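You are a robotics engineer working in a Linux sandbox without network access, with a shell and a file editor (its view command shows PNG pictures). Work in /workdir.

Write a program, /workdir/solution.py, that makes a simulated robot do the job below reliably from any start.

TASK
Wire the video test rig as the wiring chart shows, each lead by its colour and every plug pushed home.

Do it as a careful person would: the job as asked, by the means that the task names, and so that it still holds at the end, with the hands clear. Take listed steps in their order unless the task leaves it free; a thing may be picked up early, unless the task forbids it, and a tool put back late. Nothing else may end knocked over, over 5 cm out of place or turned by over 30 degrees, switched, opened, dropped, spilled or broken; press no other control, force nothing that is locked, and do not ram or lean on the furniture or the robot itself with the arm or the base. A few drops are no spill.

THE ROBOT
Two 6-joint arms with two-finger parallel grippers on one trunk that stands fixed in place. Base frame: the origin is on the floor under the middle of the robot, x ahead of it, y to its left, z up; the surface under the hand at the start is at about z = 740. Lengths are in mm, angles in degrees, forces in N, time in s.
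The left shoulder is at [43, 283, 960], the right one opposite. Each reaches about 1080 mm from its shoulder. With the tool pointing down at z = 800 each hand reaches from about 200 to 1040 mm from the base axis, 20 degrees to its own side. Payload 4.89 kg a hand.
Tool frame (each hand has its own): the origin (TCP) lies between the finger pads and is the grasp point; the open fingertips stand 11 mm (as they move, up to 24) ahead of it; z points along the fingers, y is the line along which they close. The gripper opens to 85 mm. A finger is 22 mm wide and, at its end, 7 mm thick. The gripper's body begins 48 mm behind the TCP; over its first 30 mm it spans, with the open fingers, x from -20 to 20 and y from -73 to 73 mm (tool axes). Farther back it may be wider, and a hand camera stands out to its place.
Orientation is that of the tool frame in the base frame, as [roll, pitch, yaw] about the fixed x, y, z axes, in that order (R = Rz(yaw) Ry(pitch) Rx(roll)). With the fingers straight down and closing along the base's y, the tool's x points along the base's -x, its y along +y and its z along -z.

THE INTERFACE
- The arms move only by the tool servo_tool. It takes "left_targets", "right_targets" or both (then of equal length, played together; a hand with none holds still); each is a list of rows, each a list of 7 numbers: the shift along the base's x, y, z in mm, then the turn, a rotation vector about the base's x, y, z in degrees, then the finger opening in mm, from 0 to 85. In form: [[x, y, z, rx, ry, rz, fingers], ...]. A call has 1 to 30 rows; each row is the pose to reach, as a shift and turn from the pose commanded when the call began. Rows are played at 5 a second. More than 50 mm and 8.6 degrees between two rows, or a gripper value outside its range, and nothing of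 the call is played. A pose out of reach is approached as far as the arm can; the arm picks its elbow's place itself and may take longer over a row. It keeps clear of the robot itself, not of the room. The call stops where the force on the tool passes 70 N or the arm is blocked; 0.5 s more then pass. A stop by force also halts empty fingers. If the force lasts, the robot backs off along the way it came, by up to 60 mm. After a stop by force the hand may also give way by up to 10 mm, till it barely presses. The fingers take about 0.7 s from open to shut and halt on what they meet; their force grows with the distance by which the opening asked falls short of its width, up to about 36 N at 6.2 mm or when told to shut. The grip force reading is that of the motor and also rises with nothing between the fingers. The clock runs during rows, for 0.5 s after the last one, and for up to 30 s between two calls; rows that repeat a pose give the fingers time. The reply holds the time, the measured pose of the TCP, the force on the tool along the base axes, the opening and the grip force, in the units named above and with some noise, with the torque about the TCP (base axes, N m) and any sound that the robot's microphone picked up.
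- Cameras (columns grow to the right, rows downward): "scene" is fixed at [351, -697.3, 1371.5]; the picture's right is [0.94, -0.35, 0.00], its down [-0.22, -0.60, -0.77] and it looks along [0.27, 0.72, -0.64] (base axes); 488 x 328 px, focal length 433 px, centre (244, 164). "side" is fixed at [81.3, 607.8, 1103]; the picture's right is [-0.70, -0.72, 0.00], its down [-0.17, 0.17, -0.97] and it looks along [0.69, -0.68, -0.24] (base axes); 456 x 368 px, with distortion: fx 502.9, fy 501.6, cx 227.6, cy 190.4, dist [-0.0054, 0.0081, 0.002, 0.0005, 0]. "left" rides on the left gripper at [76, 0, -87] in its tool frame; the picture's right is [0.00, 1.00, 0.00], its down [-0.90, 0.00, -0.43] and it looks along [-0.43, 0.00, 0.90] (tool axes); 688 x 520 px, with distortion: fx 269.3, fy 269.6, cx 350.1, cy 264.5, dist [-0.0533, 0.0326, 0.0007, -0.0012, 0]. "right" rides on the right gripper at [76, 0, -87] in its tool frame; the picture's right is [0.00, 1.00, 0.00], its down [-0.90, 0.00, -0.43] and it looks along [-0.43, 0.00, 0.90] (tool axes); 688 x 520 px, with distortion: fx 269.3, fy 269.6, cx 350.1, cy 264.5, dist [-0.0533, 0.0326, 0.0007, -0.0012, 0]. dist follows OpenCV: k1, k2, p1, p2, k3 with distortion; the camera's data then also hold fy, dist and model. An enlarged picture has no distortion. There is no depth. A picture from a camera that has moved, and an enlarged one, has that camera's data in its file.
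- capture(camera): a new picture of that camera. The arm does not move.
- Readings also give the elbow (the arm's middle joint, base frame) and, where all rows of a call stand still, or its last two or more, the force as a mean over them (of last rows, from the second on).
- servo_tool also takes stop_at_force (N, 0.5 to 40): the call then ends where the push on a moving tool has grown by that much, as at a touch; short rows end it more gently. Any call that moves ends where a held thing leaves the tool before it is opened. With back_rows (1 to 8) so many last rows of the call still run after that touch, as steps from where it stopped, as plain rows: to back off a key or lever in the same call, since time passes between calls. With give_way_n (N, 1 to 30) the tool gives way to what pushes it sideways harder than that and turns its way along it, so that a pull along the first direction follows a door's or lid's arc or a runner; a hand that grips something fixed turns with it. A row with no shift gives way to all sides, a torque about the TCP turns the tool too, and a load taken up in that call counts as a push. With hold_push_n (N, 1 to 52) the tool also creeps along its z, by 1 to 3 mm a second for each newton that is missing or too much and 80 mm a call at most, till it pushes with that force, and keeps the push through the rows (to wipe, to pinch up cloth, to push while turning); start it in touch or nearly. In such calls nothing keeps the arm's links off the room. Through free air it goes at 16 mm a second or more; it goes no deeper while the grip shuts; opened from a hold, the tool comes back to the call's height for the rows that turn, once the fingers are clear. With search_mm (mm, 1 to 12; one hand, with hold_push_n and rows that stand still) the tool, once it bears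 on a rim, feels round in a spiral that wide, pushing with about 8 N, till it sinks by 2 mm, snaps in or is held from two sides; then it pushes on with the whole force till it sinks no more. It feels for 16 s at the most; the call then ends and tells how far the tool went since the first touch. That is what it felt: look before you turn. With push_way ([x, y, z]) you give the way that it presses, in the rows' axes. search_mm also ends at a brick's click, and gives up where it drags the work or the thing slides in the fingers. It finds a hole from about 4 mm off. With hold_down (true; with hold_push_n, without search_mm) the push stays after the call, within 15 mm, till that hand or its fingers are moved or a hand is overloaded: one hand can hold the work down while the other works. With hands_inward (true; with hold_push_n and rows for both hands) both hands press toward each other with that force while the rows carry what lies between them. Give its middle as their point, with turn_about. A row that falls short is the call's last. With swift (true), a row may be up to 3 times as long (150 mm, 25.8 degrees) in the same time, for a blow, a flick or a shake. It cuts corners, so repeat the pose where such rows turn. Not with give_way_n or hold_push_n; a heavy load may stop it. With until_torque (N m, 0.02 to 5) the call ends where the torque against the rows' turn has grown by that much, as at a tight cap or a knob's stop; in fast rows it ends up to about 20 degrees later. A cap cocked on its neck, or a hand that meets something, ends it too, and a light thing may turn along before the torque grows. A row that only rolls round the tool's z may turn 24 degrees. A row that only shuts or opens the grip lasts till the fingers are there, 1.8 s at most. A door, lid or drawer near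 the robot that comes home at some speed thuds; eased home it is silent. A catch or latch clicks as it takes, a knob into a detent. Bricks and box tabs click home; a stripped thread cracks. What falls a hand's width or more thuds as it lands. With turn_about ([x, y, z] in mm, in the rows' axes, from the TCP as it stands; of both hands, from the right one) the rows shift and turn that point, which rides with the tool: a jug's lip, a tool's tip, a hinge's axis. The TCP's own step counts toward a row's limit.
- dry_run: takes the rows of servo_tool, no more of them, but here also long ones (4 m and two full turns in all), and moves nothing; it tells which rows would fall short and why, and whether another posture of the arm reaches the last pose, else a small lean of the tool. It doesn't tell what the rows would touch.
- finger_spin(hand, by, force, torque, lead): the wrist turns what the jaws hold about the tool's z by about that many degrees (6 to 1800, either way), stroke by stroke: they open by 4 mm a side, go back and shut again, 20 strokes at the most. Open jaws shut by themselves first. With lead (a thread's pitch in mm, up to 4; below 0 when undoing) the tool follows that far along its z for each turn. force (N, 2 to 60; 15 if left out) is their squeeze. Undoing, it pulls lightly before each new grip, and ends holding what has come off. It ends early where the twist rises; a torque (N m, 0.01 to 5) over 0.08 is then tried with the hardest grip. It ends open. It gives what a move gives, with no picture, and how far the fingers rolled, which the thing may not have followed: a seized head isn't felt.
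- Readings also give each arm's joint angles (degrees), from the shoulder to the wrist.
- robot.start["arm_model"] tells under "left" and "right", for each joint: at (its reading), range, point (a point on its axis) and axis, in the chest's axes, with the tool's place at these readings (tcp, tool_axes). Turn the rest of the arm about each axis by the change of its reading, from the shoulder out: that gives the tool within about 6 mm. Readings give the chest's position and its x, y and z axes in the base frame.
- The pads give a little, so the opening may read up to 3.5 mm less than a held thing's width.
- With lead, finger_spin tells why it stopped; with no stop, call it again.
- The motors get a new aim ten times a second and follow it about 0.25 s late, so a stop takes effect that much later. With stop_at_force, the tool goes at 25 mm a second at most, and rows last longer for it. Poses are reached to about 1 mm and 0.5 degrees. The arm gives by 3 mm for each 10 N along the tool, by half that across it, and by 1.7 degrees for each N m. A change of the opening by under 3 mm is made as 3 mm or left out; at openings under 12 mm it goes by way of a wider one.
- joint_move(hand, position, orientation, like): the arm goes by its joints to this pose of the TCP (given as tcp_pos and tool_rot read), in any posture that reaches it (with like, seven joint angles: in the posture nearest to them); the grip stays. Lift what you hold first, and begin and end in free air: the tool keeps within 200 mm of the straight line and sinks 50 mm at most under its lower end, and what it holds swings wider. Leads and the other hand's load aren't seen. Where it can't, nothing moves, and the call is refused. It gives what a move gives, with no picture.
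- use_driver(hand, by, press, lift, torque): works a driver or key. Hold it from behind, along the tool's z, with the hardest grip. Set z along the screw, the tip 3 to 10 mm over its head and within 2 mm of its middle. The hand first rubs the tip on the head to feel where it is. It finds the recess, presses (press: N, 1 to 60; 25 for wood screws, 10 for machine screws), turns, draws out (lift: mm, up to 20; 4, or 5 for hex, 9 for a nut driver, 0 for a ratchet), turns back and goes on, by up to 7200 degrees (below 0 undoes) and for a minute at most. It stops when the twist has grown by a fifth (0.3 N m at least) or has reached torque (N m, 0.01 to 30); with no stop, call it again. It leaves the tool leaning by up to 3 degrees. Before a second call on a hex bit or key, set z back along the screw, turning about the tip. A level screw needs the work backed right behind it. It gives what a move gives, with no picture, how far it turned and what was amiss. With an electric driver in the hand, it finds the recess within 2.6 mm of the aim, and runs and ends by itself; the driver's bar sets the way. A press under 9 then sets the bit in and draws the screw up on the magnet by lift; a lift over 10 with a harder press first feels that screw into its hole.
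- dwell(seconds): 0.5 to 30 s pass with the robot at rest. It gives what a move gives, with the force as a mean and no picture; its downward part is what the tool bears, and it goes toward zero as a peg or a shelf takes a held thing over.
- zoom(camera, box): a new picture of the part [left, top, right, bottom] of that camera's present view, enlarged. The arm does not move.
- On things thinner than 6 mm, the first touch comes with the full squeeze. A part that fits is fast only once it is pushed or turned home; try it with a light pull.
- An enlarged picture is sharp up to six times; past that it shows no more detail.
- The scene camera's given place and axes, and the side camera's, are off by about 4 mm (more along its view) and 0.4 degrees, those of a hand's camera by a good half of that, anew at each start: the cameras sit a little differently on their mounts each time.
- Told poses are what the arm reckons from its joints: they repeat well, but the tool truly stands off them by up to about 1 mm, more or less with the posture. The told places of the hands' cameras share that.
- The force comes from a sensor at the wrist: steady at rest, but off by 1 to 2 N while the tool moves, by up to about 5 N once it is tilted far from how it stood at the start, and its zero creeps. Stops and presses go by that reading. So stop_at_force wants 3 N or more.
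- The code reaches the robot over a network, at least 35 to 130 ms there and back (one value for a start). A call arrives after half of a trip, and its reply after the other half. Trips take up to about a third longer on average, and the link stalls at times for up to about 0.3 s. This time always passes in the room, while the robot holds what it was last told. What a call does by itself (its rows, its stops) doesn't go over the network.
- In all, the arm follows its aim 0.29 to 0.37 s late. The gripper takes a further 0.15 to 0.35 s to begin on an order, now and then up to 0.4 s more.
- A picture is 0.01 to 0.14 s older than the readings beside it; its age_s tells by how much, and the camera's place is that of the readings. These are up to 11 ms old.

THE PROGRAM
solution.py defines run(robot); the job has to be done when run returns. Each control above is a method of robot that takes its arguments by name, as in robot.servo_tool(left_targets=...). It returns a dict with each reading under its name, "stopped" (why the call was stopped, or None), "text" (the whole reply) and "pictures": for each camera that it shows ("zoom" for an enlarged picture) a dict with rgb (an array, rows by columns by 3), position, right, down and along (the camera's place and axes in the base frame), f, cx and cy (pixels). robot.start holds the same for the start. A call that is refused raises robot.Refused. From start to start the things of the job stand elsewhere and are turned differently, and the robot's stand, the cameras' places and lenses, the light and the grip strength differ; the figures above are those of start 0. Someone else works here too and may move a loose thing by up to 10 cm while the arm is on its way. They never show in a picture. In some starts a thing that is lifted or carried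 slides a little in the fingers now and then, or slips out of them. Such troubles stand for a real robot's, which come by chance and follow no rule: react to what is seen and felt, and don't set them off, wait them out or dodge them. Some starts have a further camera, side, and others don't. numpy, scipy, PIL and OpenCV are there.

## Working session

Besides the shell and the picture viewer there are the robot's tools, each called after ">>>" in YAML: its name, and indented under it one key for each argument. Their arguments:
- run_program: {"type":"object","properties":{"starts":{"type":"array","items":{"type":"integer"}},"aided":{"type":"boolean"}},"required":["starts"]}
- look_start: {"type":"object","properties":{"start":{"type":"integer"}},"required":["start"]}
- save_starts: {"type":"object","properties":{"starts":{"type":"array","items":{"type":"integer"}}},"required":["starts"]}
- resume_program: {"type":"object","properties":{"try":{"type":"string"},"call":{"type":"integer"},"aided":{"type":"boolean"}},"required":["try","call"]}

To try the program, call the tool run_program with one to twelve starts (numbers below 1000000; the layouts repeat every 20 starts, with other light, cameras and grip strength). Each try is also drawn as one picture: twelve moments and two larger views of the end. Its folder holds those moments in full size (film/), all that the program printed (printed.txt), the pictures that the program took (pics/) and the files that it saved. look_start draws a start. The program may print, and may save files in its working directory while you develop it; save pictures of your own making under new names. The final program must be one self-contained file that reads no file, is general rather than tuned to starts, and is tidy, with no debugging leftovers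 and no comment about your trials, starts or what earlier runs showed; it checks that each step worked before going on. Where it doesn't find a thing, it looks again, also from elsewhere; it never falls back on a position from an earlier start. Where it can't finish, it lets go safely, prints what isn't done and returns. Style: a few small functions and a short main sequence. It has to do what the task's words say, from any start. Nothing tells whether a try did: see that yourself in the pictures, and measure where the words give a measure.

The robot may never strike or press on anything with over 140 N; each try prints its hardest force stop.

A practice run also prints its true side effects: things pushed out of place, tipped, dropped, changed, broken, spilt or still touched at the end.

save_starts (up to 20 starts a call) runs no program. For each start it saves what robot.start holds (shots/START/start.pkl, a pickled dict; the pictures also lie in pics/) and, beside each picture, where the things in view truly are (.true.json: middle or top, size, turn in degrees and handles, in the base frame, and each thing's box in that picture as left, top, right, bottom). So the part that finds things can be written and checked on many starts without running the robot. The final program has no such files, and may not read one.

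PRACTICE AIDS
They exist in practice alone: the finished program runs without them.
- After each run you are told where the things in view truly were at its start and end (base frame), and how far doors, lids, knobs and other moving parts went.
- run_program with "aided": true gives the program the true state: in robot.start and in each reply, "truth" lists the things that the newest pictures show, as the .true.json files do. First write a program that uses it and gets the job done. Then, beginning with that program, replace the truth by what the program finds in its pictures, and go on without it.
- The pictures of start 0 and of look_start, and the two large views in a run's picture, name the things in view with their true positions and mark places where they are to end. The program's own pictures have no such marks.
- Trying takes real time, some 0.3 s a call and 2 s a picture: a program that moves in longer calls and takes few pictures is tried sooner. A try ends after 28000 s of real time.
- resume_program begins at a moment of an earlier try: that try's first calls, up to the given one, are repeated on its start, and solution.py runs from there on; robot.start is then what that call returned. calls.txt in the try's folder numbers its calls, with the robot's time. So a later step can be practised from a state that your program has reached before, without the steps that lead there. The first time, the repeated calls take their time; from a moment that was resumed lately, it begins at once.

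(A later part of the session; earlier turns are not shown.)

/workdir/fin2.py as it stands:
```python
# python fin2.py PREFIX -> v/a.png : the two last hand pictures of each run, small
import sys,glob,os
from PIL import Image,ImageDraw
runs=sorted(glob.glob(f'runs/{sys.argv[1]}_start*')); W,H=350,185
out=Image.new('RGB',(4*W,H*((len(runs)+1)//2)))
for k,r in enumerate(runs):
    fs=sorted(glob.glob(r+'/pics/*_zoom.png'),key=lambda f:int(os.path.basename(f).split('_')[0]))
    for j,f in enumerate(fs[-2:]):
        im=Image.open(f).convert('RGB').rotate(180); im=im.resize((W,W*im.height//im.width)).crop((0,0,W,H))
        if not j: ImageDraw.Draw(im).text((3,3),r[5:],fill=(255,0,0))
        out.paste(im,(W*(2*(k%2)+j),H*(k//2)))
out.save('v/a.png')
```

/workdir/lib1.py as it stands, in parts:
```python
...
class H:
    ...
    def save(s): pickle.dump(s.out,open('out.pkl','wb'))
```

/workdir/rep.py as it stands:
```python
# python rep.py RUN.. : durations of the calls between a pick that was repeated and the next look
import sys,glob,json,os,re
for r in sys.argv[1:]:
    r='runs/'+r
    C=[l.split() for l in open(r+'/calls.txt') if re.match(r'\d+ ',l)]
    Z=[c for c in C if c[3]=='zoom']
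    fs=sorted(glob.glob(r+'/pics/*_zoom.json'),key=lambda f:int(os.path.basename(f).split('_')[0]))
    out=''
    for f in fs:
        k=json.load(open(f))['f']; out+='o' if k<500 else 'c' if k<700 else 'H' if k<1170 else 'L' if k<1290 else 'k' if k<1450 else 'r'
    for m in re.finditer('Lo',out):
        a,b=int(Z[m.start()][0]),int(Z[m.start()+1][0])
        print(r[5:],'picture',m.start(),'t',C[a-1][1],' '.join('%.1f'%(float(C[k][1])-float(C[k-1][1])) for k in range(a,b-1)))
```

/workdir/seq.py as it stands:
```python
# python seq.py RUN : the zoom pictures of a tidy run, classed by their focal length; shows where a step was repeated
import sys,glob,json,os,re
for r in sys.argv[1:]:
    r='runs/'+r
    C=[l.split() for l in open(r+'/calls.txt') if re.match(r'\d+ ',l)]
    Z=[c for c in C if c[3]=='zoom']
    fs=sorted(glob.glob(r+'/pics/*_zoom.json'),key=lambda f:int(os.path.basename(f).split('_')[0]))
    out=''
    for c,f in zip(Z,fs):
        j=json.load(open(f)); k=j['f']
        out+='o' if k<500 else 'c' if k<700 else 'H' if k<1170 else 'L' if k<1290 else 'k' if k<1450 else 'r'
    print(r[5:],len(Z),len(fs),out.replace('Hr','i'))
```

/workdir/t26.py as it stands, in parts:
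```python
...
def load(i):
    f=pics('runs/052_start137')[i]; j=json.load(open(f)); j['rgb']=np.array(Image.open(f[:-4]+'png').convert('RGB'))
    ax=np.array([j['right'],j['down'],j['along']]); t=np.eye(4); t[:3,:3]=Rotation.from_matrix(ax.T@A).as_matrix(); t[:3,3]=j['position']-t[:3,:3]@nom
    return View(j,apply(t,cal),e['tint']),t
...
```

```bash
cd /workdir; R=$(ls -d runs/054_* | xargs -n1 basename); python seq.py $R | cut -c1-200; python rep.py $R; wc -c runs/054_*/printed.txt | tail -1; for r in $R; do awk -v r=$r '/servo_tool/{d=$2-t; if(d>12) print r,"call",$1,"lasted",d} /^[0-9]/{t=$2}' runs/$r/calls.txt; done | awk '{print $1,$5}' | tr '\n' ';'; python fin2.py 054; cp v/a.png v/end054.png
```

```text
054_start140 105 105 kkoooocooooooooooooooooLLLLiiooLLLLiiiooLLLLiiooLLLLiiooLLLLiiooLLLLooooLLLLiiiooLLLLiioo
054_start141 101 101 kkoooocooooooooooooooooLLLLiiiiooLLLLiiiooLLLLiiiooLLLLiiooLLLLiiooLLLLiiooLLLLiioo
054_start142 95 95 kkoooocooooooooooooooooLLLLiiiooLLLLiiooLLLLiiooLLLLiiooLLLLiiooLLLLiiooLLLLiioo
054_start143 97 97 kkoooocooooooooooooooooLLLLiiooLLLLiiooLLLLiiooLLLLiiooLLLLiiooLLLLiiiooLLLLiioooo
054_start144 97 97 kkoooocooooooooooooooooLLLLiiooLLLLiiooLLLLiiooLLLLiiiooLLLLiiooLLLLiiiooLLLLiioo
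054_start145 93 93 kkoooocooooooooooooooooLLLLiiooLLLLiiooLLLLiiooLLLLiiooLLLLiiooLLLLiiooLLLLiioo
054_start146 93 93 kkoooocooooooooooooooooLLLLiiooLLLLiiooLLLLiiooLLLLiiooLLLLiiooLLLLiiooLLLLiioo
054_start147 105 105 kkoooocooooooooooooooooLLLLiiiooLLLLiiiiooLLLLiiiooLLLLiiiooLLLLiiooLLLLiiooLLLLiioooo
054_start148 99 99 kkoooocooooooooooooooooLLLLiiooLLLLiiooLLLLiiooLLLLiiiooLLLLiiooLLLLiiiooLLLLiiioo
054_start149 101 101 kkoooocooooooooooooooooLLLLiiooLLLLiiooLLLLiiiooLLLLiiiooLLLLiiooLLLLiiooooooLLLLiioo
054_start140 picture 78 t 700.9 7.7 6.1 5.8 1.7 1.3 2.4 1.3 1.6 1.7 2.0 3.8 1.8 1.9 3.6
0 total
054_start140 15.2;054_start140 14.9;054_start141 15.2;054_start141 15.5;054_start142 15.3;054_start142 15.6;054_start143 15.2;054_start143 15.6;054_start144 15.2;054_start144 15.6;054_start145 15.2;054_start145 15.4;054_start146 15.3;054_start146 15.7;054_start147 15.1;054_start147 15.5;054_start148 17.3;054_start148 15.2;054_start148 15.6;054_start149 15.2;054_start149 15.5;054_start149 15.9;
```

View /workdir/v/end054.png

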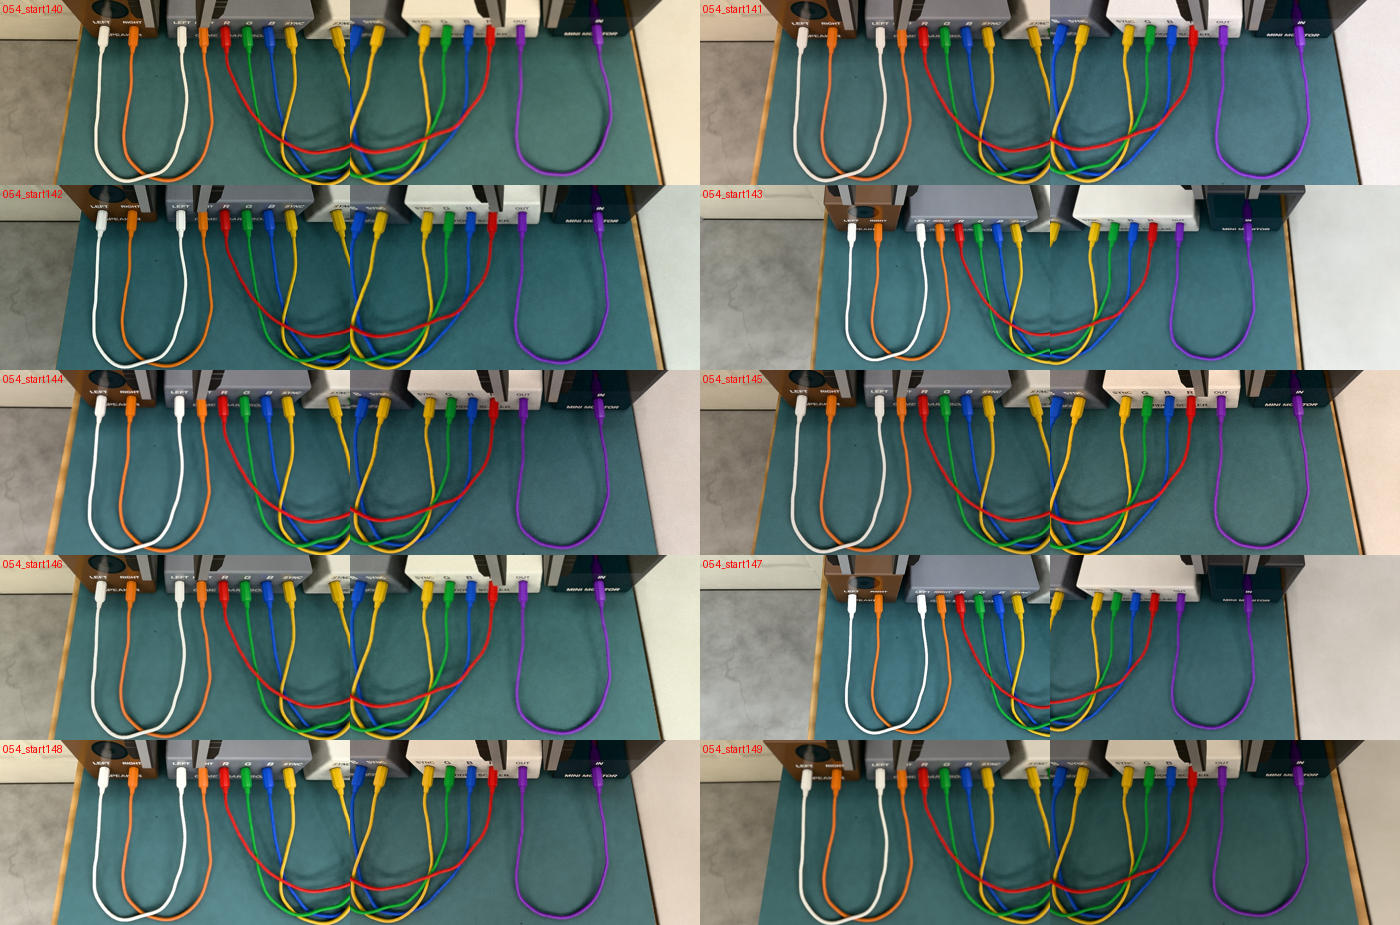

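```bash
cd /workdir && cat > t29.py <<'E'
import glob,json,os,re,sys
for r in sys.argv[1:]:
    r='runs/'+r
    C=[l.split() for l in open(r+'/calls.txt') if re.match(r'\d+ ',l)]
    Z=[c for c in C if c[3]=='zoom']
    fs=sorted(glob.glob(r+'/pics/*_zoom.json'),key=lambda f:int(os.path.basename(f).split('_')[0]))
    out=''
    for f in fs:
        k=json.load(open(f))['f']; out+='o' if k<500 else 'c' if k<700 else 'H' if k<1170 else 'L' if k<1290 else 'k' if k<1450 else 'r'
    for m in re.finditer('Hr',out):
        a,b=int(Z[m.start()+1][0]),int(Z[m.start()+2][0])
        D=[float(C[k][1])-float(C[k-1][1]) for k in range(a,b-1)]
        if max(D)>7 or len(D)>13: print(r[5:],'picture',m.start(),'t',C[a-1][1],' '.join('%.1f'%d for d in D))
E
python t29.py $(ls -d runs/054_* | xargs -n1 basename)
```

```text
054_start144 picture 91 t 873.9 1.4 1.1 1.1 4.4 3.5 1.5 2.0 2.1 0.0 0.1 0.0 0.1 1.7 1.9
054_start147 picture 97 t 914.5 1.5 1.2 1.2 4.7 3.7 1.8 2.0 2.2 0.1 0.1 0.1 0.2 1.7 2.0
054_start148 picture 49 t 396.5 1.7 1.1 1.1 3.2 17.3 3.4 1.9 1.9 1.8
054_start149 picture 95 t 887.3 1.6 1.2 1.1 2.9 15.9 3.0 2.6 1.9 2.1 0.1 1.7 1.7
```

>>> run_program:
  starts: [150,151,152,153,154,155,156,157,158,159]

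```text
start 150: the program ran to its end; ended at 911 s after 406 calls; force stops 0; side effects: none; picture: runs/055_start150/film.png
truly, at the start (base frame, mm): video lead middle [703.0, 68.0, 753.0]; jack plug middle [542.0, 235.0, 756.0], turned -24.0 degrees; jack plug middle [863.0, -100.0, 756.0], turned 30.0 degrees; audio lead middle [781.0, -59.0, 753.0]; jack plug middle [620.0, 108.0, 756.0], turned -26.0 degrees; jack plug middle [942.0, -226.0, 756.0], turned -4.0 degrees; video lead middle [666.0, 16.0, 753.0]; jack plug middle [505.0, 183.0, 756.0], turned -26.0 degrees; jack plug middle [827.0, -151.0, 756.0], turned -4.0 degrees; video lead middle [727.0, -92.0, 753.0]; jack plug middle [566.0, 75.0, 756.0], turned -23.0 degrees; jack plug middle [888.0, -259.0, 756.0], turned 19.0 degrees; audio lead middle [609.0, -14.0, 753.0]; jack plug middle [448.0, 153.0, 756.0], turned 5.0 degrees; jack plug middle [770.0, -181.0, 756.0], turned 25.0 degrees; video lead middle [690.0, -144.0, 753.0]
truly, at the end (base frame, mm): video lead middle [698.0, -58.0, 769.0]; jack plug middle [727.0, 83.0, 792.0], turned 121.0 degrees; jack plug middle [841.0, -35.0, 792.0], turned 143.0 degrees; audio lead middle [537.0, 107.0, 770.0]; jack plug middle [589.0, 227.0, 792.0], turned 114.0 degrees; jack plug middle [660.0, 153.0, 792.0], turned -164.0 degrees; video lead middle [844.0, -213.0, 770.0]; jack plug middle [894.0, -90.0, 792.0], turned -45.0 degrees; jack plug middle [971.0, -171.0, 792.0], turned -70.0 degrees; video lead middle [696.0, -39.0, 778.0]; jack plug middle [682.0, 130.0, 792.0], turned 111.0 degrees; jack plug middle [863.0, -59.0, 792.0], turned -131.0 degrees; audio lead middle [510.0, 135.0, 771.0]; jack plug middle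 [559.0, 258.0, 792.0], turned -47.0 degrees; jack plug middle [638.0, 176.0, 791.0], turned -116.0 degrees; video lead middle [683.0, -46.0, 770.0]

start 151: the program ran to its end; ended at 922 s after 403 calls; force stops 0; side effects: none; picture: runs/055_start151/film.png
truly, at the start (base frame, mm): video lead middle [696.0, 97.0, 753.0]; jack plug middle [693.0, 329.0, 756.0], turned -67.0 degrees; jack plug middle [697.0, -135.0, 756.0], turned -13.0 degrees; audio lead middle [666.0, -50.0, 753.0]; jack plug middle [664.0, 182.0, 756.0], turned -69.0 degrees; jack plug middle [668.0, -282.0, 756.0], turned -47.0 degrees; video lead middle [633.0, 84.0, 753.0]; jack plug middle [631.0, 316.0, 756.0], turned -69.0 degrees; jack plug middle [636.0, -148.0, 756.0], turned -47.0 degrees; video lead middle [604.0, -36.0, 753.0]; jack plug middle [602.0, 196.0, 756.0], turned -66.0 degrees; jack plug middle [606.0, -268.0, 756.0], turned -25.0 degrees; audio lead middle [572.0, 102.0, 753.0]; jack plug middle [569.0, 334.0, 756.0], turned -39.0 degrees; jack plug middle [573.0, -130.0, 756.0], turned -18.0 degrees; video lead middle [542.0, -49.0, 753.0]
truly, at the end (base frame, mm): video lead middle [606.0, 9.0, 769.0]; jack plug middle [724.0, 91.0, 792.0], turned 75.0 degrees; jack plug middle [725.0, -73.0, 792.0], turned 98.0 degrees; audio lead middle [602.0, 239.0, 770.0]; jack plug middle [722.0, 290.0, 792.0], turned 82.0 degrees; jack plug middle [723.0, 187.0, 792.0], turned 118.0 degrees; video lead middle [606.0, -204.0, 770.0]; jack plug middle [726.0, -149.0, 792.0], turned -51.0 degrees; jack plug middle [727.0, -261.0, 792.0], turned 116.0 degrees; video lead middle [617.0, 24.0, 778.0]; jack plug middle [723.0, 155.0, 792.0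], turned 49.0 degrees; jack plug middle [726.0, -105.0, 792.0], turned -159.0 degrees; audio lead middle [601.0, 277.0, 772.0]; jack plug middle [722.0, 334.0, 792.0], turned -102.0 degrees; jack plug middle [723.0, 219.0, 792.0], turned -3.0 degrees; video lead middle [604.0, 28.0, 770.0]

start 152: the program ran to its end; ended at 1005 s after 432 calls; force stops 0; side effects: none; picture: runs/055_start152/film.png
truly, at the start (base frame, mm): video lead middle [674.0, 40.0, 753.0]; jack plug middle [673.0, 272.0, 756.0], turned -68.0 degrees; jack plug middle [674.0, -192.0, 756.0], turned -14.0 degrees; audio lead middle [643.0, -106.0, 753.0]; jack plug middle [642.0, 126.0, 756.0], turned -69.0 degrees; jack plug middle [643.0, -338.0, 756.0], turned -47.0 degrees; video lead middle [611.0, 28.0, 753.0]; jack plug middle [611.0, 260.0, 756.0], turned -69.0 degrees; jack plug middle [612.0, -204.0, 756.0], turned -47.0 degrees; video lead middle [581.0, -92.0, 753.0]; jack plug middle [580.0, 140.0, 756.0], turned -67.0 degrees; jack plug middle [581.0, -324.0, 756.0], turned -25.0 degrees; audio lead middle [550.0, 46.0, 753.0]; jack plug middle [549.0, 278.0, 756.0], turned -39.0 degrees; jack plug middle [550.0, -186.0, 756.0], turned -18.0 degrees; video lead middle [519.0, -104.0, 753.0]
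truly, at the end (base frame, mm): video lead middle [584.0, -47.0, 769.0]; jack plug middle [702.0, 34.0, 792.0], turned 69.0 degrees; jack plug middle [702.0, -129.0, 792.0], turned 168.0 degrees; audio lead middle [581.0, 183.0, 770.0]; jack plug middle [702.0, 233.0, 792.0], turned 82.0 degrees; jack plug middle [702.0, 130.0, 792.0], turned 112.0 degrees; video lead middle [582.0, -261.0, 770.0]; jack plug middle [702.0, -205.0, 792.0], turned 80.0 degrees; jack plug middle [703.0, -318.0, 792.0], turned -165.0 degrees; video lead middle [595.0, -33.0, 778.0]; jack plug middle [702.0, 98.0, 792.0], turned 13.0 degrees; jack plug middle [702.0, -161.0, 792.0], turned 103.0 degrees; audio lead middle [580.0, 222.0, 772.0]; jack plug middle [701.0, 277.0, 792.0], turned -113.0 degrees; jack plug middle [702.0, 162.0, 792.0], turned 10.0 degrees; video lead middle [581.0, -28.0, 770.0]

start 153: the program ran to its end; ended at 927 s after 398 calls; force stops 0; side effects: none; picture: runs/055_start153/film.png
truly, at the start (base frame, mm): video lead middle [690.0, 94.0, 753.0]; jack plug middle [697.0, 326.0, 756.0], turned -70.0 degrees; jack plug middle [682.0, -138.0, 756.0], turned -16.0 degrees; audio lead middle [654.0, -51.0, 753.0]; jack plug middle [662.0, 181.0, 756.0], turned -71.0 degrees; jack plug middle [647.0, -283.0, 756.0], turned -49.0 degrees; video lead middle [627.0, 84.0, 753.0]; jack plug middle [635.0, 316.0, 756.0], turned -71.0 degrees; jack plug middle [620.0, -148.0, 756.0], turned -49.0 degrees; video lead middle [593.0, -35.0, 753.0]; jack plug middle [600.0, 197.0, 756.0], turned -69.0 degrees; jack plug middle [585.0, -267.0, 756.0], turned -27.0 degrees; audio lead middle [566.0, 104.0, 753.0]; jack plug middle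 [574.0, 336.0, 756.0], turned -41.0 degrees; jack plug middle [558.0, -128.0, 756.0], turned -20.0 degrees; video lead middle [530.0, -45.0, 753.0]
truly, at the end (base frame, mm): video lead middle [597.0, 10.0, 769.0]; jack plug middle [718.0, 87.0, 792.0], turned 75.0 degrees; jack plug middle [713.0, -77.0, 792.0], turned 101.0 degrees; audio lead middle [602.0, 239.0, 770.0]; jack plug middle [724.0, 286.0, 792.0], turned 80.0 degrees; jack plug middle [721.0, 183.0, 792.0], turned -142.0 degrees; video lead middle [588.0, -202.0, 770.0]; jack plug middle [710.0, -153.0, 792.0], turned 70.0 degrees; jack plug middle [706.0, -265.0, 792.0], turned -154.0 degrees; video lead middle [608.0, 24.0, 778.0]; jack plug middle [720.0, 151.0, 792.0], turned -46.0 degrees; jack plug middle [712.0, -109.0, 792.0], turned -161.0 degrees; audio lead middle [602.0, 278.0, 772.0]; jack plug middle [724.0, 330.0, 792.0], turned -168.0 degrees; jack plug middle [722.0, 215.0, 792.0], turned -7.0 degrees; video lead middle [595.0, 28.0, 770.0]

start 154: the program ran to its end; ended at 933 s after 403 calls; force stops 0; side effects: none; picture: runs/055_start154/film.png
truly, at the start (base frame, mm): video lead middle [741.0, -6.0, 753.0]; jack plug middle [738.0, 226.0, 756.0], turned -67.0 degrees; jack plug middle [743.0, -238.0, 756.0], turned -13.0 degrees; audio lead middle [711.0, -153.0, 753.0]; jack plug middle [708.0, 79.0, 756.0], turned -69.0 degrees; jack plug middle [714.0, -385.0, 756.0], turned -47.0 degrees; video lead middle [679.0, -19.0, 753.0]; jack plug middle [676.0, 213.0, 756.0], turned -69.0 degrees; jack plug middle [681.0, -251.0, 756.0], turned -47.0 degrees; video lead middle [649.0, -139.0, 753.0]; jack plug middle [646.0, 92.0,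 756.0], turned -66.0 degrees; jack plug middle [652.0, -372.0, 756.0], turned -24.0 degrees; audio lead middle [617.0, -2.0, 753.0]; jack plug middle [614.0, 230.0, 756.0], turned -39.0 degrees; jack plug middle [619.0, -234.0, 756.0], turned -18.0 degrees; video lead middle [587.0, -152.0, 753.0]
truly, at the end (base frame, mm): video lead middle [651.0, -94.0, 769.0]; jack plug middle [769.0, -12.0, 792.0], turned 55.0 degrees; jack plug middle [770.0, -176.0, 792.0], turned 103.0 degrees; audio lead middle [647.0, 135.0, 770.0]; jack plug middle [767.0, 187.0, 792.0], turned 71.0 degrees; jack plug middle [768.0, 84.0, 792.0], turned 110.0 degrees; video lead middle [652.0, -308.0, 770.0]; jack plug middle [770.0, -252.0, 792.0], turned -88.0 degrees; jack plug middle [773.0, -364.0, 792.0], turned -132.0 degrees; video lead middle [662.0, -80.0, 778.0]; jack plug middle [768.0, 52.0, 792.0], turned 37.0 degrees; jack plug middle [771.0, -208.0, 792.0], turned -155.0 degrees; audio lead middle [646.0, 174.0, 771.0]; jack plug middle [766.0, 231.0, 792.0], turned 7.0 degrees; jack plug middle [767.0, 116.0, 791.0], turned 175.0 degrees; video lead middle [649.0, -76.0, 770.0]

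start 155: the program ran to its end; ended at 913 s after 396 calls; force stops 0; side effects: none; picture: runs/055_start155/film.png
truly, at the start (base frame, mm): video lead middle [689.0, 3.0, 753.0]; jack plug middle [695.0, 235.0, 756.0], turned -149.0 degrees; jack plug middle [683.0, -229.0, 756.0], turned 5.0 degrees; audio lead middle [654.0, -142.0, 753.0]; jack plug middle [660.0, 89.0, 756.0], turned -143.0 degrees; jack plug middle [649.0, -374.0, 756.0], turned 11.0 degrees; video lead middle [627.0, -8.0, 753.0]; jack plug middle [633.0, 224.0, 756.0], turned -142.0 degrees; jack plug middle [621.0, -240.0, 756.0], turned 9.0 degrees; video lead middle [593.0, -127.0, 753.0]; jack plug middle [599.0, 105.0, 756.0], turned -140.0 degrees; jack plug middle [587.0, -359.0, 756.0], turned 9.0 degrees; audio lead middle [565.0, 12.0, 753.0]; jack plug middle [571.0, 244.0, 756.0], turned -135.0 degrees; jack plug middle [559.0, -220.0, 756.0], turned 8.0 degrees; video lead middle [530.0, -137.0, 753.0]
truly, at the end (base frame, mm): video lead middle [597.0, -82.0, 769.0]; jack plug middle [717.0, -4.0, 792.0], turned 44.0 degrees; jack plug middle [713.0, -169.0, 792.0], turned 95.0 degrees; audio lead middle [600.0, 147.0, 770.0]; jack plug middle [722.0, 194.0, 792.0], turned 27.0 degrees; jack plug middle [719.0, 92.0, 792.0], turned 161.0 degrees; video lead middle [590.0, -295.0, 770.0]; jack plug middle [711.0, -244.0, 792.0], turned -32.0 degrees; jack plug middle [708.0, -356.0, 792.0], turned 117.0 degrees; video lead middle [608.0, -68.0, 778.0]; jack plug middle [718.0, 60.0, 792.0], turned 36.0 degrees; jack plug middle [712.0, -200.0, 792.0], turned 97.0 degrees; audio lead middle [601.0, 185.0, 772.0]; jack plug middle [724.0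, 237.0, 792.0], turned 49.0 degrees; jack plug middle [720.0, 124.0, 792.0], turned 65.0 degrees; video lead middle [595.0, -64.0, 770.0]

start 156: the program ran to its end; ended at 906 s after 398 calls; force stops 0; side effects: none; picture: runs/055_start156/film.png
truly, at the start (base frame, mm): video lead middle [692.0, 98.0, 753.0]; jack plug middle [692.0, 330.0, 756.0], turned -59.0 degrees; jack plug middle [692.0, -134.0, 756.0], turned -20.0 degrees; audio lead middle [661.0, -48.0, 753.0]; jack plug middle [661.0, 184.0, 756.0], turned -62.0 degrees; jack plug middle [661.0, -280.0, 756.0], turned -53.0 degrees; video lead middle [630.0, 86.0, 753.0]; jack plug middle [630.0, 318.0, 756.0], turned -62.0 degrees; jack plug middle [630.0, -146.0, 756.0], turned -53.0 degrees; video lead middle [599.0, -34.0, 753.0]; jack plug middle [599.0, 198.0, 756.0], turned -63.0 degrees; jack plug middle [599.0, -266.0, 756.0], turned -32.0 degrees; audio lead middle [568.0, 104.0, 753.0]; jack plug middle [568.0, 336.0, 756.0], turned -40.0 degrees; jack plug middle [568.0, -128.0, 756.0], turned -24.0 degrees; video lead middle [537.0, -46.0, 753.0]
truly, at the end (base frame, mm): video lead middle [602.0, 11.0, 769.0]; jack plug middle [720.0, 92.0, 792.0], turned 71.0 degrees; jack plug middle [720.0, -72.0, 792.0], turned 109.0 degrees; audio lead middle [600.0, 241.0, 770.0]; jack plug middle [721.0, 291.0, 792.0], turned 29.0 degrees; jack plug middle [720.0, 188.0, 792.0], turned 120.0 degrees; video lead middle [600.0, -202.0, 770.0]; jack plug middle [720.0, -148.0, 792.0], turned 74.0 degrees; jack plug middle [720.0, -260.0, 792.0], turned 146.0 degrees; video lead middle [613.0, 26.0, 778.0]; jack plug middle [720.0, 156.0, 792.0], turned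 69.0 degrees; jack plug middle [720.0, -104.0, 792.0], turned -132.0 degrees; audio lead middle [599.0, 279.0, 772.0]; jack plug middle [720.0, 335.0, 792.0], turned -143.0 degrees; jack plug middle [720.0, 220.0, 792.0], turned 43.0 degrees; video lead middle [600.0, 30.0, 770.0]

start 157: the program ran to its end; ended at 960 s after 404 calls; force stops 0; side effects: none; picture: runs/055_start157/film.png
truly, at the start (base frame, mm): video lead middle [692.0, 98.0, 753.0]; jack plug middle [692.0, 330.0, 756.0], turned -59.0 degrees; jack plug middle [692.0, -134.0, 756.0], turned -20.0 degrees; audio lead middle [661.0, -48.0, 753.0]; jack plug middle [661.0, 184.0, 756.0], turned -62.0 degrees; jack plug middle [661.0, -280.0, 756.0], turned -53.0 degrees; video lead middle [630.0, 86.0, 753.0]; jack plug middle [630.0, 318.0, 756.0], turned -62.0 degrees; jack plug middle [630.0, -146.0, 756.0], turned -53.0 degrees; video lead middle [599.0, -34.0, 753.0]; jack plug middle [599.0, 198.0, 756.0], turned -63.0 degrees; jack plug middle [599.0, -266.0, 756.0], turned -32.0 degrees; audio lead middle [568.0, 104.0, 753.0]; jack plug middle [568.0, 336.0, 756.0], turned -40.0 degrees; jack plug middle [568.0, -128.0, 756.0], turned -24.0 degrees; video lead middle [537.0, -46.0, 753.0]
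truly, at the end (base frame, mm): video lead middle [602.0, 11.0, 769.0]; jack plug middle [720.0, 92.0, 792.0], turned 75.0 degrees; jack plug middle [720.0, -72.0, 792.0], turned 97.0 degrees; audio lead middle [600.0, 241.0, 770.0]; jack plug middle [720.0, 291.0, 792.0], turned 76.0 degrees; jack plug middle [720.0, 188.0, 792.0], turned 125.0 degrees; video lead middle [600.0, -201.0, 770.0]; jack plug middle [720.0, -148.0, 792.0], turned 52.0 degrees; jack plug middle [720.0, -260.0, 792.0], turned -109.0 degrees; video lead middle [613.0, 26.0, 778.0]; jack plug middle [720.0, 156.0, 792.0], turned 67.0 degrees; jack plug middle [720.0, -104.0, 792.0], turned -175.0 degrees; audio lead middle [599.0, 280.0, 772.0]; jack plug middle [720.0, 335.0, 792.0], turned 112.0 degrees; jack plug middle [720.0, 220.0, 792.0], turned 18.0 degrees; video lead middle [599.0, 30.0, 770.0]

start 158: the program ran to its end; ended at 897 s after 398 calls; force stops 0; side effects: none; picture: runs/055_start158/film.png
truly, at the start (base frame, mm): video lead middle [692.0, 98.0, 753.0]; jack plug middle [692.0, 330.0, 756.0], turned -59.0 degrees; jack plug middle [692.0, -134.0, 756.0], turned -20.0 degrees; audio lead middle [661.0, -48.0, 753.0]; jack plug middle [661.0, 184.0, 756.0], turned -62.0 degrees; jack plug middle [661.0, -280.0, 756.0], turned -53.0 degrees; video lead middle [630.0, 86.0, 753.0]; jack plug middle [630.0, 318.0, 756.0], turned -62.0 degrees; jack plug middle [630.0, -146.0, 756.0], turned -53.0 degrees; video lead middle [599.0, -34.0, 753.0]; jack plug middle [599.0, 198.0, 756.0], turned -63.0 degrees; jack plug middle [599.0, -266.0, 756.0], turned -32.0 degrees; audio lead middle [568.0, 104.0, 753.0]; jack plug middle [568.0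, 336.0, 756.0], turned -40.0 degrees; jack plug middle [568.0, -128.0, 756.0], turned -24.0 degrees; video lead middle [537.0, -46.0, 753.0]
truly, at the end (base frame, mm): video lead middle [602.0, 11.0, 769.0]; jack plug middle [720.0, 93.0, 792.0], turned 80.0 degrees; jack plug middle [720.0, -72.0, 792.0], turned 144.0 degrees; audio lead middle [600.0, 241.0, 770.0]; jack plug middle [720.0, 291.0, 792.0], turned 78.0 degrees; jack plug middle [720.0, 189.0, 792.0], turned 132.0 degrees; video lead middle [600.0, -202.0, 770.0]; jack plug middle [720.0, -148.0, 792.0], turned -41.0 degrees; jack plug middle [720.0, -260.0, 792.0], turned -108.0 degrees; video lead middle [613.0, 25.0, 778.0]; jack plug middle [720.0, 157.0, 792.0], turned 37.0 degrees; jack plug middle [720.0, -104.0, 792.0], turned -164.0 degrees; audio lead middle [599.0, 280.0, 772.0]; jack plug middle [720.0, 335.0, 792.0], turned 177.0 degrees; jack plug middle [720.0, 221.0, 792.0], turned -55.0 degrees; video lead middle [599.0, 30.0, 770.0]

start 159: the program ran to its end; ended at 923 s after 398 calls; force stops 0; side effects: none; picture: runs/055_start159/film.png
truly, at the start (base frame, mm): video lead middle [692.0, 98.0, 753.0]; jack plug middle [692.0, 330.0, 756.0], turned -59.0 degrees; jack plug middle [692.0, -134.0, 756.0], turned -20.0 degrees; audio lead middle [661.0, -48.0, 753.0]; jack plug middle [661.0, 184.0, 756.0], turned -62.0 degrees; jack plug middle [661.0, -280.0, 756.0], turned -53.0 degrees; video lead middle [630.0, 86.0, 753.0]; jack plug middle [630.0, 318.0, 756.0], turned -62.0 degrees; jack plug middle [630.0, -146.0, 756.0], turned -53.0 degrees; video lead middle [599.0, -34.0, 753.0]; jack plug middle [599.0, 198.0, 756.0], turned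 -63.0 degrees; jack plug middle [599.0, -266.0, 756.0], turned -32.0 degrees; audio lead middle [568.0, 104.0, 753.0]; jack plug middle [568.0, 336.0, 756.0], turned -40.0 degrees; jack plug middle [568.0, -128.0, 756.0], turned -24.0 degrees; video lead middle [537.0, -46.0, 753.0]
truly, at the end (base frame, mm): video lead middle [602.0, 11.0, 769.0]; jack plug middle [720.0, 91.0, 792.0], turned 70.0 degrees; jack plug middle [720.0, -72.0, 792.0], turned 174.0 degrees; audio lead middle [599.0, 240.0, 770.0]; jack plug middle [721.0, 291.0, 792.0], turned 77.0 degrees; jack plug middle [720.0, 187.0, 792.0], turned 144.0 degrees; video lead middle [600.0, -202.0, 770.0]; jack plug middle [720.0, -148.0, 792.0], turned 79.0 degrees; jack plug middle [720.0, -260.0, 792.0], turned -116.0 degrees; video lead middle [613.0, 25.0, 778.0]; jack plug middle [720.0, 155.0, 792.0], turned 64.0 degrees; jack plug middle [720.0, -104.0, 792.0], turned -129.0 degrees; audio lead middle [599.0, 279.0, 772.0]; jack plug middle [720.0, 335.0, 792.0], turned 132.0 degrees; jack plug middle [719.0, 219.0, 792.0], turned 30.0 degrees; video lead middle [600.0, 29.0, 770.0]
```

```bash
cd /workdir; cmp solution.py sol_v5.py && echo same; R=$(ls -d runs/055_* | xargs -n1 basename); echo $R; python seq.py $R; python rep.py $R; python t29.py $R; python fin2.py 055
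```

```text
same
055_start150 055_start151 055_start152 055_start153 055_start154 055_start155 055_start156 055_start157 055_start158 055_start159
055_start150 97 97 kkoooocooooooooooooooooLLLLiiooLLLLiiiooLLLLiiooLLLLiiooLLLLiiooLLLLiiooLLLLiioooo
055_start151 95 95 kkoooocooooooooooooooooLLLLiiooLLLLiiiooLLLLiiooLLLLiiooLLLLiiooLLLLiiooLLLLiioo
055_start152 101 101 kkoooocooooooooooooooooLLLLooooLLLLiiooLLLLiiooLLLLiiooLLLLiiooLLLLiiooLLLLiiooLLLLiioo
055_start153 93 93 kkoooocooooooooooooooooLLLLiiooLLLLiiooLLLLiiooLLLLiiooLLLLiiooLLLLiiooLLLLiioo
055_start154 95 95 kkoooocooooooooooooooooLLLLiiooLLLLiiiooLLLLiiooLLLLiiooLLLLiiooLLLLiiooLLLLiioo
055_start155 93 93 kkoooocooooooooooooooooLLLLiiooLLLLiiooLLLLiiooLLLLiiooLLLLiiooLLLLiiooLLLLiioo
055_start156 93 93 kkoooocooooooooooooooooLLLLiiooLLLLiiooLLLLiiooLLLLiiooLLLLiiooLLLLiiooLLLLiioo
055_start157 97 97 kkoooocooooooooooooooooLLLLiiooLLLLiiooLLLLiiooLLLLiiooLLLLiiiooLLLLiiooLLLLiiioo
055_start158 95 95 kkoooocooooooooooooooooLLLLiiooLLLLiiooLLLLiiiooLLLLiiooLLLLiiooLLLLiiooLLLLiioo
055_start159 93 93 kkoooocooooooooooooooooLLLLiiooLLLLiiooLLLLiiooLLLLiiooLLLLiiooLLLLiiooLLLLiioo
055_start152 picture 26 t 82.8 5.1 6.1 5.8 1.9 2.7 1.8 1.7 1.3 1.8 1.1 3.4 2.2 1.3 1.5 4.0 1.7 1.9 1.8 1.9 3.7
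```

View /workdir/v/a.png

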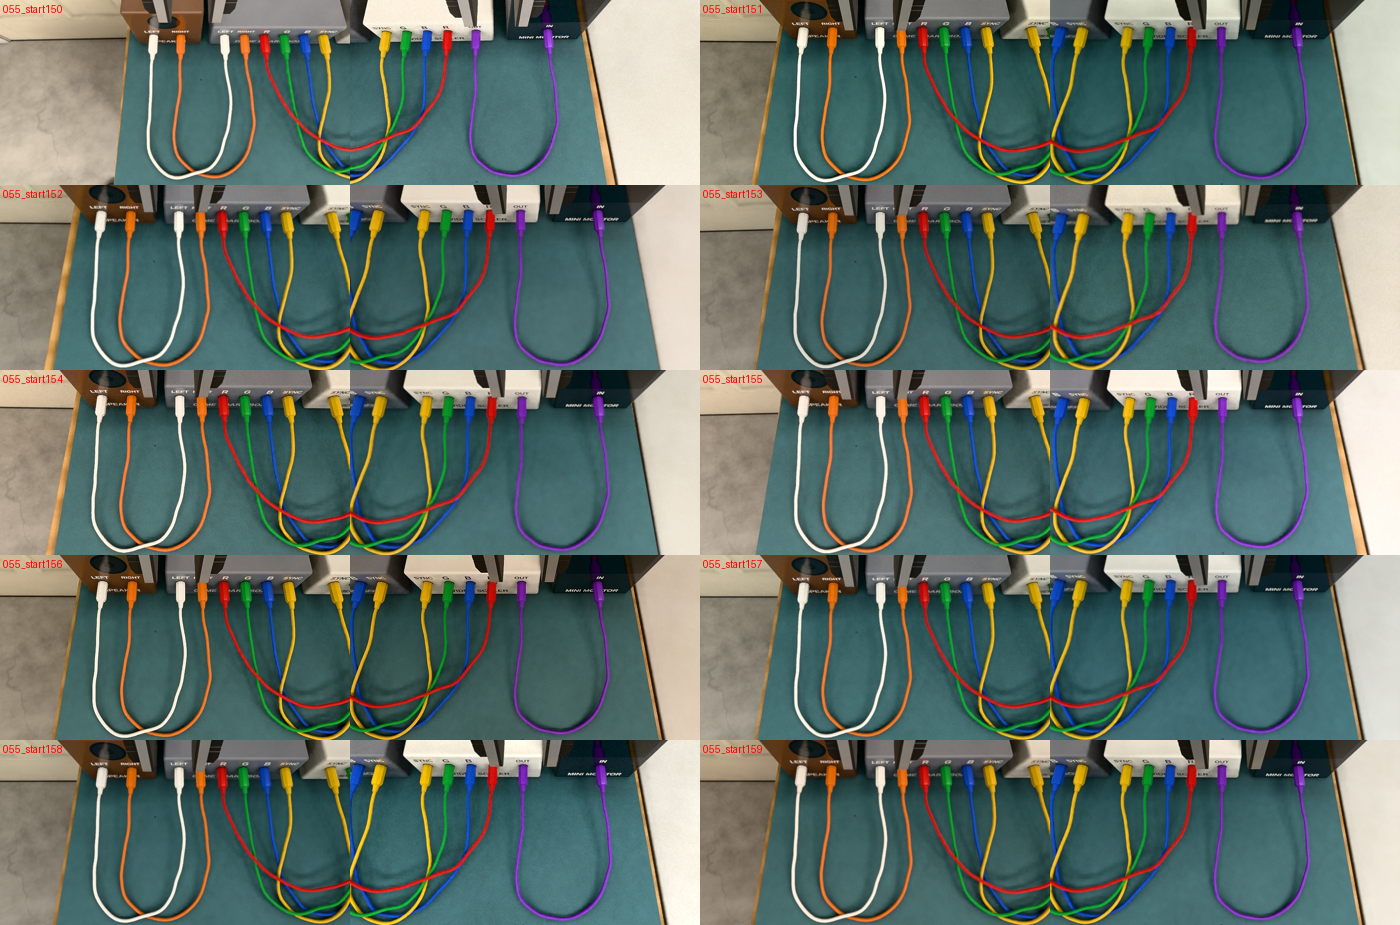

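```bash
cd /workdir; for d in runs/055_*; do echo "$d: $(wc -c < $d/printed.txt) bytes printed"; done; ls runs/055_start152; cat rep.py; cat t29.py; wc solution.py; grep -n "open(\|truth\|np.load\|imread\|imwrite\|pickle" solution.py
```

```text
runs/055_start150: 0 bytes printed
runs/055_start151: 0 bytes printed
runs/055_start152: 0 bytes printed
runs/055_start153: 0 bytes printed
runs/055_start154: 0 bytes printed
runs/055_start155: 0 bytes printed
runs/055_start156: 0 bytes printed
runs/055_start157: 0 bytes printed
runs/055_start158: 0 bytes printed
runs/055_start159: 0 bytes printed
calls.txt
film
film.png
pics
printed.txt
solution.py
# python rep.py RUN.. : durations of the calls between a pick that was repeated and the next look
import sys,glob,json,os,re
for r in sys.argv[1:]:
    r='runs/'+r
    C=[l.split() for l in open(r+'/calls.txt') if re.match(r'\d+ ',l)]
    Z=[c for c in C if c[3]=='zoom']
    fs=sorted(glob.glob(r+'/pics/*_zoom.json'),key=lambda f:int(os.path.basename(f).split('_')[0]))
    out=''
    for f in fs:
        k=json.load(open(f))['f']; out+='o' if k<500 else 'c' if k<700 else 'H' if k<1170 else 'L' if k<1290 else 'k' if k<1450 else 'r'
    for m in re.finditer('Lo',out):
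        a,b=int(Z[m.start()][0]),int(Z[m.start()+1][0])
        print(r[5:],'picture',m.start(),'t',C[a-1][1],' '.join('%.1f'%(float(C[k][1])-float(C[k-1][1])) for k in range(a,b-1)))
import glob,json,os,re,sys
for r in sys.argv[1:]:
    r='runs/'+r
    C=[l.split() for l in open(r+'/calls.txt') if re.match(r'\d+ ',l)]
    Z=[c for c in C if c[3]=='zoom']
    fs=sorted(glob.glob(r+'/pics/*_zoom.json'),key=lambda f:int(os.path.basename(f).split('_')[0]))
    out=''
    for f in fs:
        k=json.load(open(f))['f']; out+='o' if k<500 else 'c' if k<700 else 'H' if k<1170 else 'L' if k<1290 else 'k' if k<1450 else 'r'
    for m in re.finditer('Hr',out):
        a,b=int(Z[m.start()+1][0]),int(Z[m.start()+2][0])
        D=[float(C[k][1])-float(C[k-1][1]) for k in range(a,b-1)]
        if max(D)>7 or len(D)>13: print(r[5:],'picture',m.start(),'t',C[a-1][1],' '.join('%.1f'%d for d in D))
  923  6020 45321 solution.py
```

```bash
cd /workdir; sed -n 1,70p solution.py; echo ...; sed -n 800,923p solution.py
```

```text
"""Wires the video test rig as its chart shows.

The hand cameras find the leads and the row of sockets, and read the chart. Lead by lead, the hands take both plugs,
carry them over the other leads, line each one up with its socket by sight, and push it in till it snaps.
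"""
from dataclasses import dataclass
from itertools import combinations, product

import cv2
import numpy as np
from numpy.linalg import inv, norm
from scipy.spatial.transform import Rotation

HANDS = {"left": 1, "right": -1}      # and the sign of y on their side
UP = np.array([0.0, 0.0, 1.0])
FINGERS_DOWN = np.diag([-1.0, 1.0, -1.0, 1.0])

# A plug's frame has its origin on the body's front face and x along the pin (mm).
PIN, BODY, RADIUS = 13.5, 30.0, 6.5
CORD = 4.5              # a cord's thickness
GRIP_AT = 17.0          # the fingers' middle, behind the front face
HOLE, RING = 2.1, 5.6    # radii of a socket's hole and of its bright ring
SOCKET_HEIGHT = 42.3    # above the mat
OPEN = 22.0             # finger opening that straddles one plug
TIP = 24.1              # fingertips ahead of the TCP at that opening
PITCH = 14              # the fingers point this much forward as they take a plug
STANDOFF = 18           # between pin and socket while both are measured
HOME = 5                # a plug that stands out by less is home
APART = 210             # the least distance between the hands
TABLE = 745             # the table's height, roughly
HUES = {"red": (1, 12), "orange": (24, 11), "yellow": (49, 14),      # middle and half range (degrees)
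        "green": (132, 22), "blue": (224, 16), "purple": (272, 24)}
COLOURS = [*HUES, "white"]


# ---------------------------------------------------------------- geometry

def frame(point=(0, 0, 0), yaw=0.0, lean=0.0, pitch=0.0):
    """Pose at a point, turned about z (yaw), then its own x (lean), then nose up (pitch)."""
    pose = np.eye(4)
    pose[:3, :3] = Rotation.from_euler("ZXY", [yaw, lean, -pitch], degrees=True).as_matrix()
    pose[:3, 3] = point
    return pose


def apply(pose, points):
    return np.asarray(points, float) @ pose[:3, :3].T + pose[:3, 3]


def grid(xs, ys):
    """Points of the xy plane: a row for each x, a column for each y."""
    return np.stack(np.meshgrid(xs, ys, [0.0], indexing="ij"), -1)[:, :, 0]


def distance(pose, other):
    return norm(pose[:3, 3] - other[:3, 3])


def across(rig, pose):
    """How far to the left a pose lies in the rig's frame."""
    return (inv(rig) @ pose)[1, 3]


def yaw_of(pose):
    return np.degrees(np.arctan2(pose[1, 0], pose[0, 0]))


def coordinates(tool, middle):
    """Position, yaw, lean and pitch of a tool pose, the yaw within half a turn of a middle."""
    yaw, lean, pitch = Rotation.from_matrix((tool @ FINGERS_DOWN)[:3, :3]).as_euler("ZXY", degrees=True)
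...
    """Measures the held plug and its socket in the same pictures. Returns the plug's pose in the hand, or None."""
    for _ in range(4):
        arms.move({hand: before(socket, held, lean, STANDOFF)}, 20)
        if not arms.holds(hand):
            break
        tool = arms.pose(hand)
        view = arms.look(hand, apply(tool @ held, (-GRIP_AT, 0, 0)), 160)
        plug, plug_contrast = fit_held(view, socket.colour, tool @ held)
        ring, ring_contrast = fit_socket(arms.look(hand, socket.pose[:3, 3], 116), socket.pose, (2, 3, 1.5, 0, 0, 0))
        if plug_contrast > 0.18:
            held = inv(tool) @ plug
        if ring_contrast > 0.25:
            socket.pose = ring
            if plug_contrast > 0.18 and abs(across(ring, plug)) < 1.5:
                return held
    return None


def depth(arms, hand, held, socket):
    """How far the held plug's pin has come into a socket."""
    return (inv(socket.pose) @ arms.pose(hand) @ held)[0, 3] + PIN


def enter(arms, hand, held, socket, lean):
    """Puts the held plug's pin into the socket, feeling for the hole if need be. Tells whether it is in."""
    forward = socket.pose[:3, 0]
    for gap in 10, 6, 3:
        arms.move({hand: before(socket, held, lean, gap)}, 5)
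    arms.shift(hand, (PIN + 7) * forward, 1, stop_at_force=8)
    if -4 < depth(arms, hand, held, socket) < 6:
        arms.shift(hand, 0 * forward, hold_push_n=10, search_mm=4, push_way=forward.tolist())
    if depth(arms, hand, held, socket) > 3:
        return True
    arms.shift(hand, -10 * forward)
    return False


def rock(arms, hand, socket, turn):
    """Tips the held plug about the socket's mouth, while pushing it."""
    rows = [[0, 0, 0, *(angle * socket.pose[:3, 1]).tolist(), 0] for angle in np.linspace(0, turn, 13)[1:]]
    arms.servo(**{hand + "_targets": rows}, hold_push_n=20, push_way=socket.pose[:3, 0].tolist(),
               turn_about=(socket.pose - arms.pose(hand))[:3, 3].tolist())


def press_home(arms, hand, held, socket, lean):
    """Pushes the held plug on till it snaps in. One that jams is rocked, and then gripped anew."""
    snaps = arms.snaps
    for force in 22, 26, 30:
        arms.shift(hand, 20 * socket.pose[:3, 0], 1, stop_at_force=force)
        for turn in 5, -10, 15, -20:
            if arms.snaps == snaps and depth(arms, hand, held, socket) < PIN - 1:
                rock(arms, hand, socket, turn)
        if arms.snaps > snaps:
            return
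        reached, held = depth(arms, hand, held, socket), in_hand(PITCH)
        arms.grip(hand, 19)
        arms.move({hand: before(socket, held, lean, -min(reached, 9))}, 5)
        arms.grip(hand, 0)
        if not arms.holds(hand):
            return


def insert(arms, hand, held, socket):
    """Plugs the held plug in and lets it go, or lays it on the mat. Tells whether it snapped in."""
    snaps, lean = arms.snaps, choose_lean(arms, hand, held, socket)
    arms.move({hand: before(socket, held, lean, STANDOFF, 80)}, 30)
    for _ in range(3):
        seen = line_up(arms, hand, held, socket, lean)
        if seen is not None and enter(arms, hand, seen, socket, lean):
            if arms.snaps == snaps:
                press_home(arms, hand, seen, socket, lean)
            let_go(arms, hand)
            return arms.snaps > snaps
    put_down(arms, {hand: before(socket, held, 0, 90, RADIUS - SOCKET_HEIGHT)})
    return False


def plug_in(arms, rig, held, empty):
    """Brings the held plugs to their sockets and plugs them in, the outer one while the other one waits."""
    goals = {"left": empty[0], "right": empty[-1]}
    places = {hand: across(rig, goals[hand].pose) for hand in held}
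    first, *waiting = sorted(held, key=lambda hand: -HANDS[hand] * places[hand])
    for hand in waiting:
        places[hand] = places[first] + HANDS[hand] * max(APART, places["left"] - places["right"])
    if carry(arms, rig, held, places, len(empty) == 2):
        goals[first].filled = insert(arms, first, held[first], goals[first])
        for hand in waiting:
            step_aside(arms, rig, first, [goals[hand].pose])
            goals[hand].filled = insert(arms, hand, held[hand], goals[hand])


def wire(arms, rig, sockets, colour):
    """Plugs both ends of a lead in, taking up anew whatever is still loose."""
    for attempt in range(10):
        empty = [socket for socket in sockets if socket.colour == colour and not socket.filled]
        if not empty:
            return
        if attempt:
            find_again(arms, rig, sockets)
        held = take(arms, rig, sockets, empty, 100 + 35 * attempt)
        if held:
            plug_in(arms, rig, held, empty)


def give_up(arms):
    """Lowers what the hands hold till it touches, lets it go, and raises them."""
    for hand in HANDS:
        if arms.holds(hand):
            arms.shift(hand, (TABLE - arms.pose(hand)[2, 3]) * UP, 4, stop_at_force=4)
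        let_go(arms, hand)


def run(robot):
    arms = Arms(robot)
    try:
        rig, sockets = survey(arms)
        for colour in wiring_order(arms, rig, sockets):
            wire(arms, rig, sockets, colour)
        for socket, gap in zip(sockets, inspect(arms, rig, sockets)):
            if gap > HOME or not socket.filled:
                print(f"Not done: one {socket.colour} plug is not seen to be home in its socket.")
    except (Failure, robot.Refused) as trouble:
        print(f"Not done: the wiring, since {trouble}.")
        give_up(arms)
```

```bash
cd /workdir; python - <<'E'
import glob,os
from PIL import Image, ImageDraw
fs=sorted(glob.glob('runs/055_start152/pics/*_zoom.png'),key=lambda f:int(os.path.basename(f).split('_')[0]))
sel=list(range(22,39))
W,H=340,260
im=Image.new('RGB',(W*4,H*5),'white')
for i,k in enumerate(sel):
    t=Image.open(fs[k]).convert('RGB'); t.thumbnail((W,H)); ImageDraw.Draw(t).text((3,3),str(k),fill='red'); im.paste(t,((i%4)*W,(i//4)*H))
im.save('v/b152.png')
E
```

```text
(no output)
```

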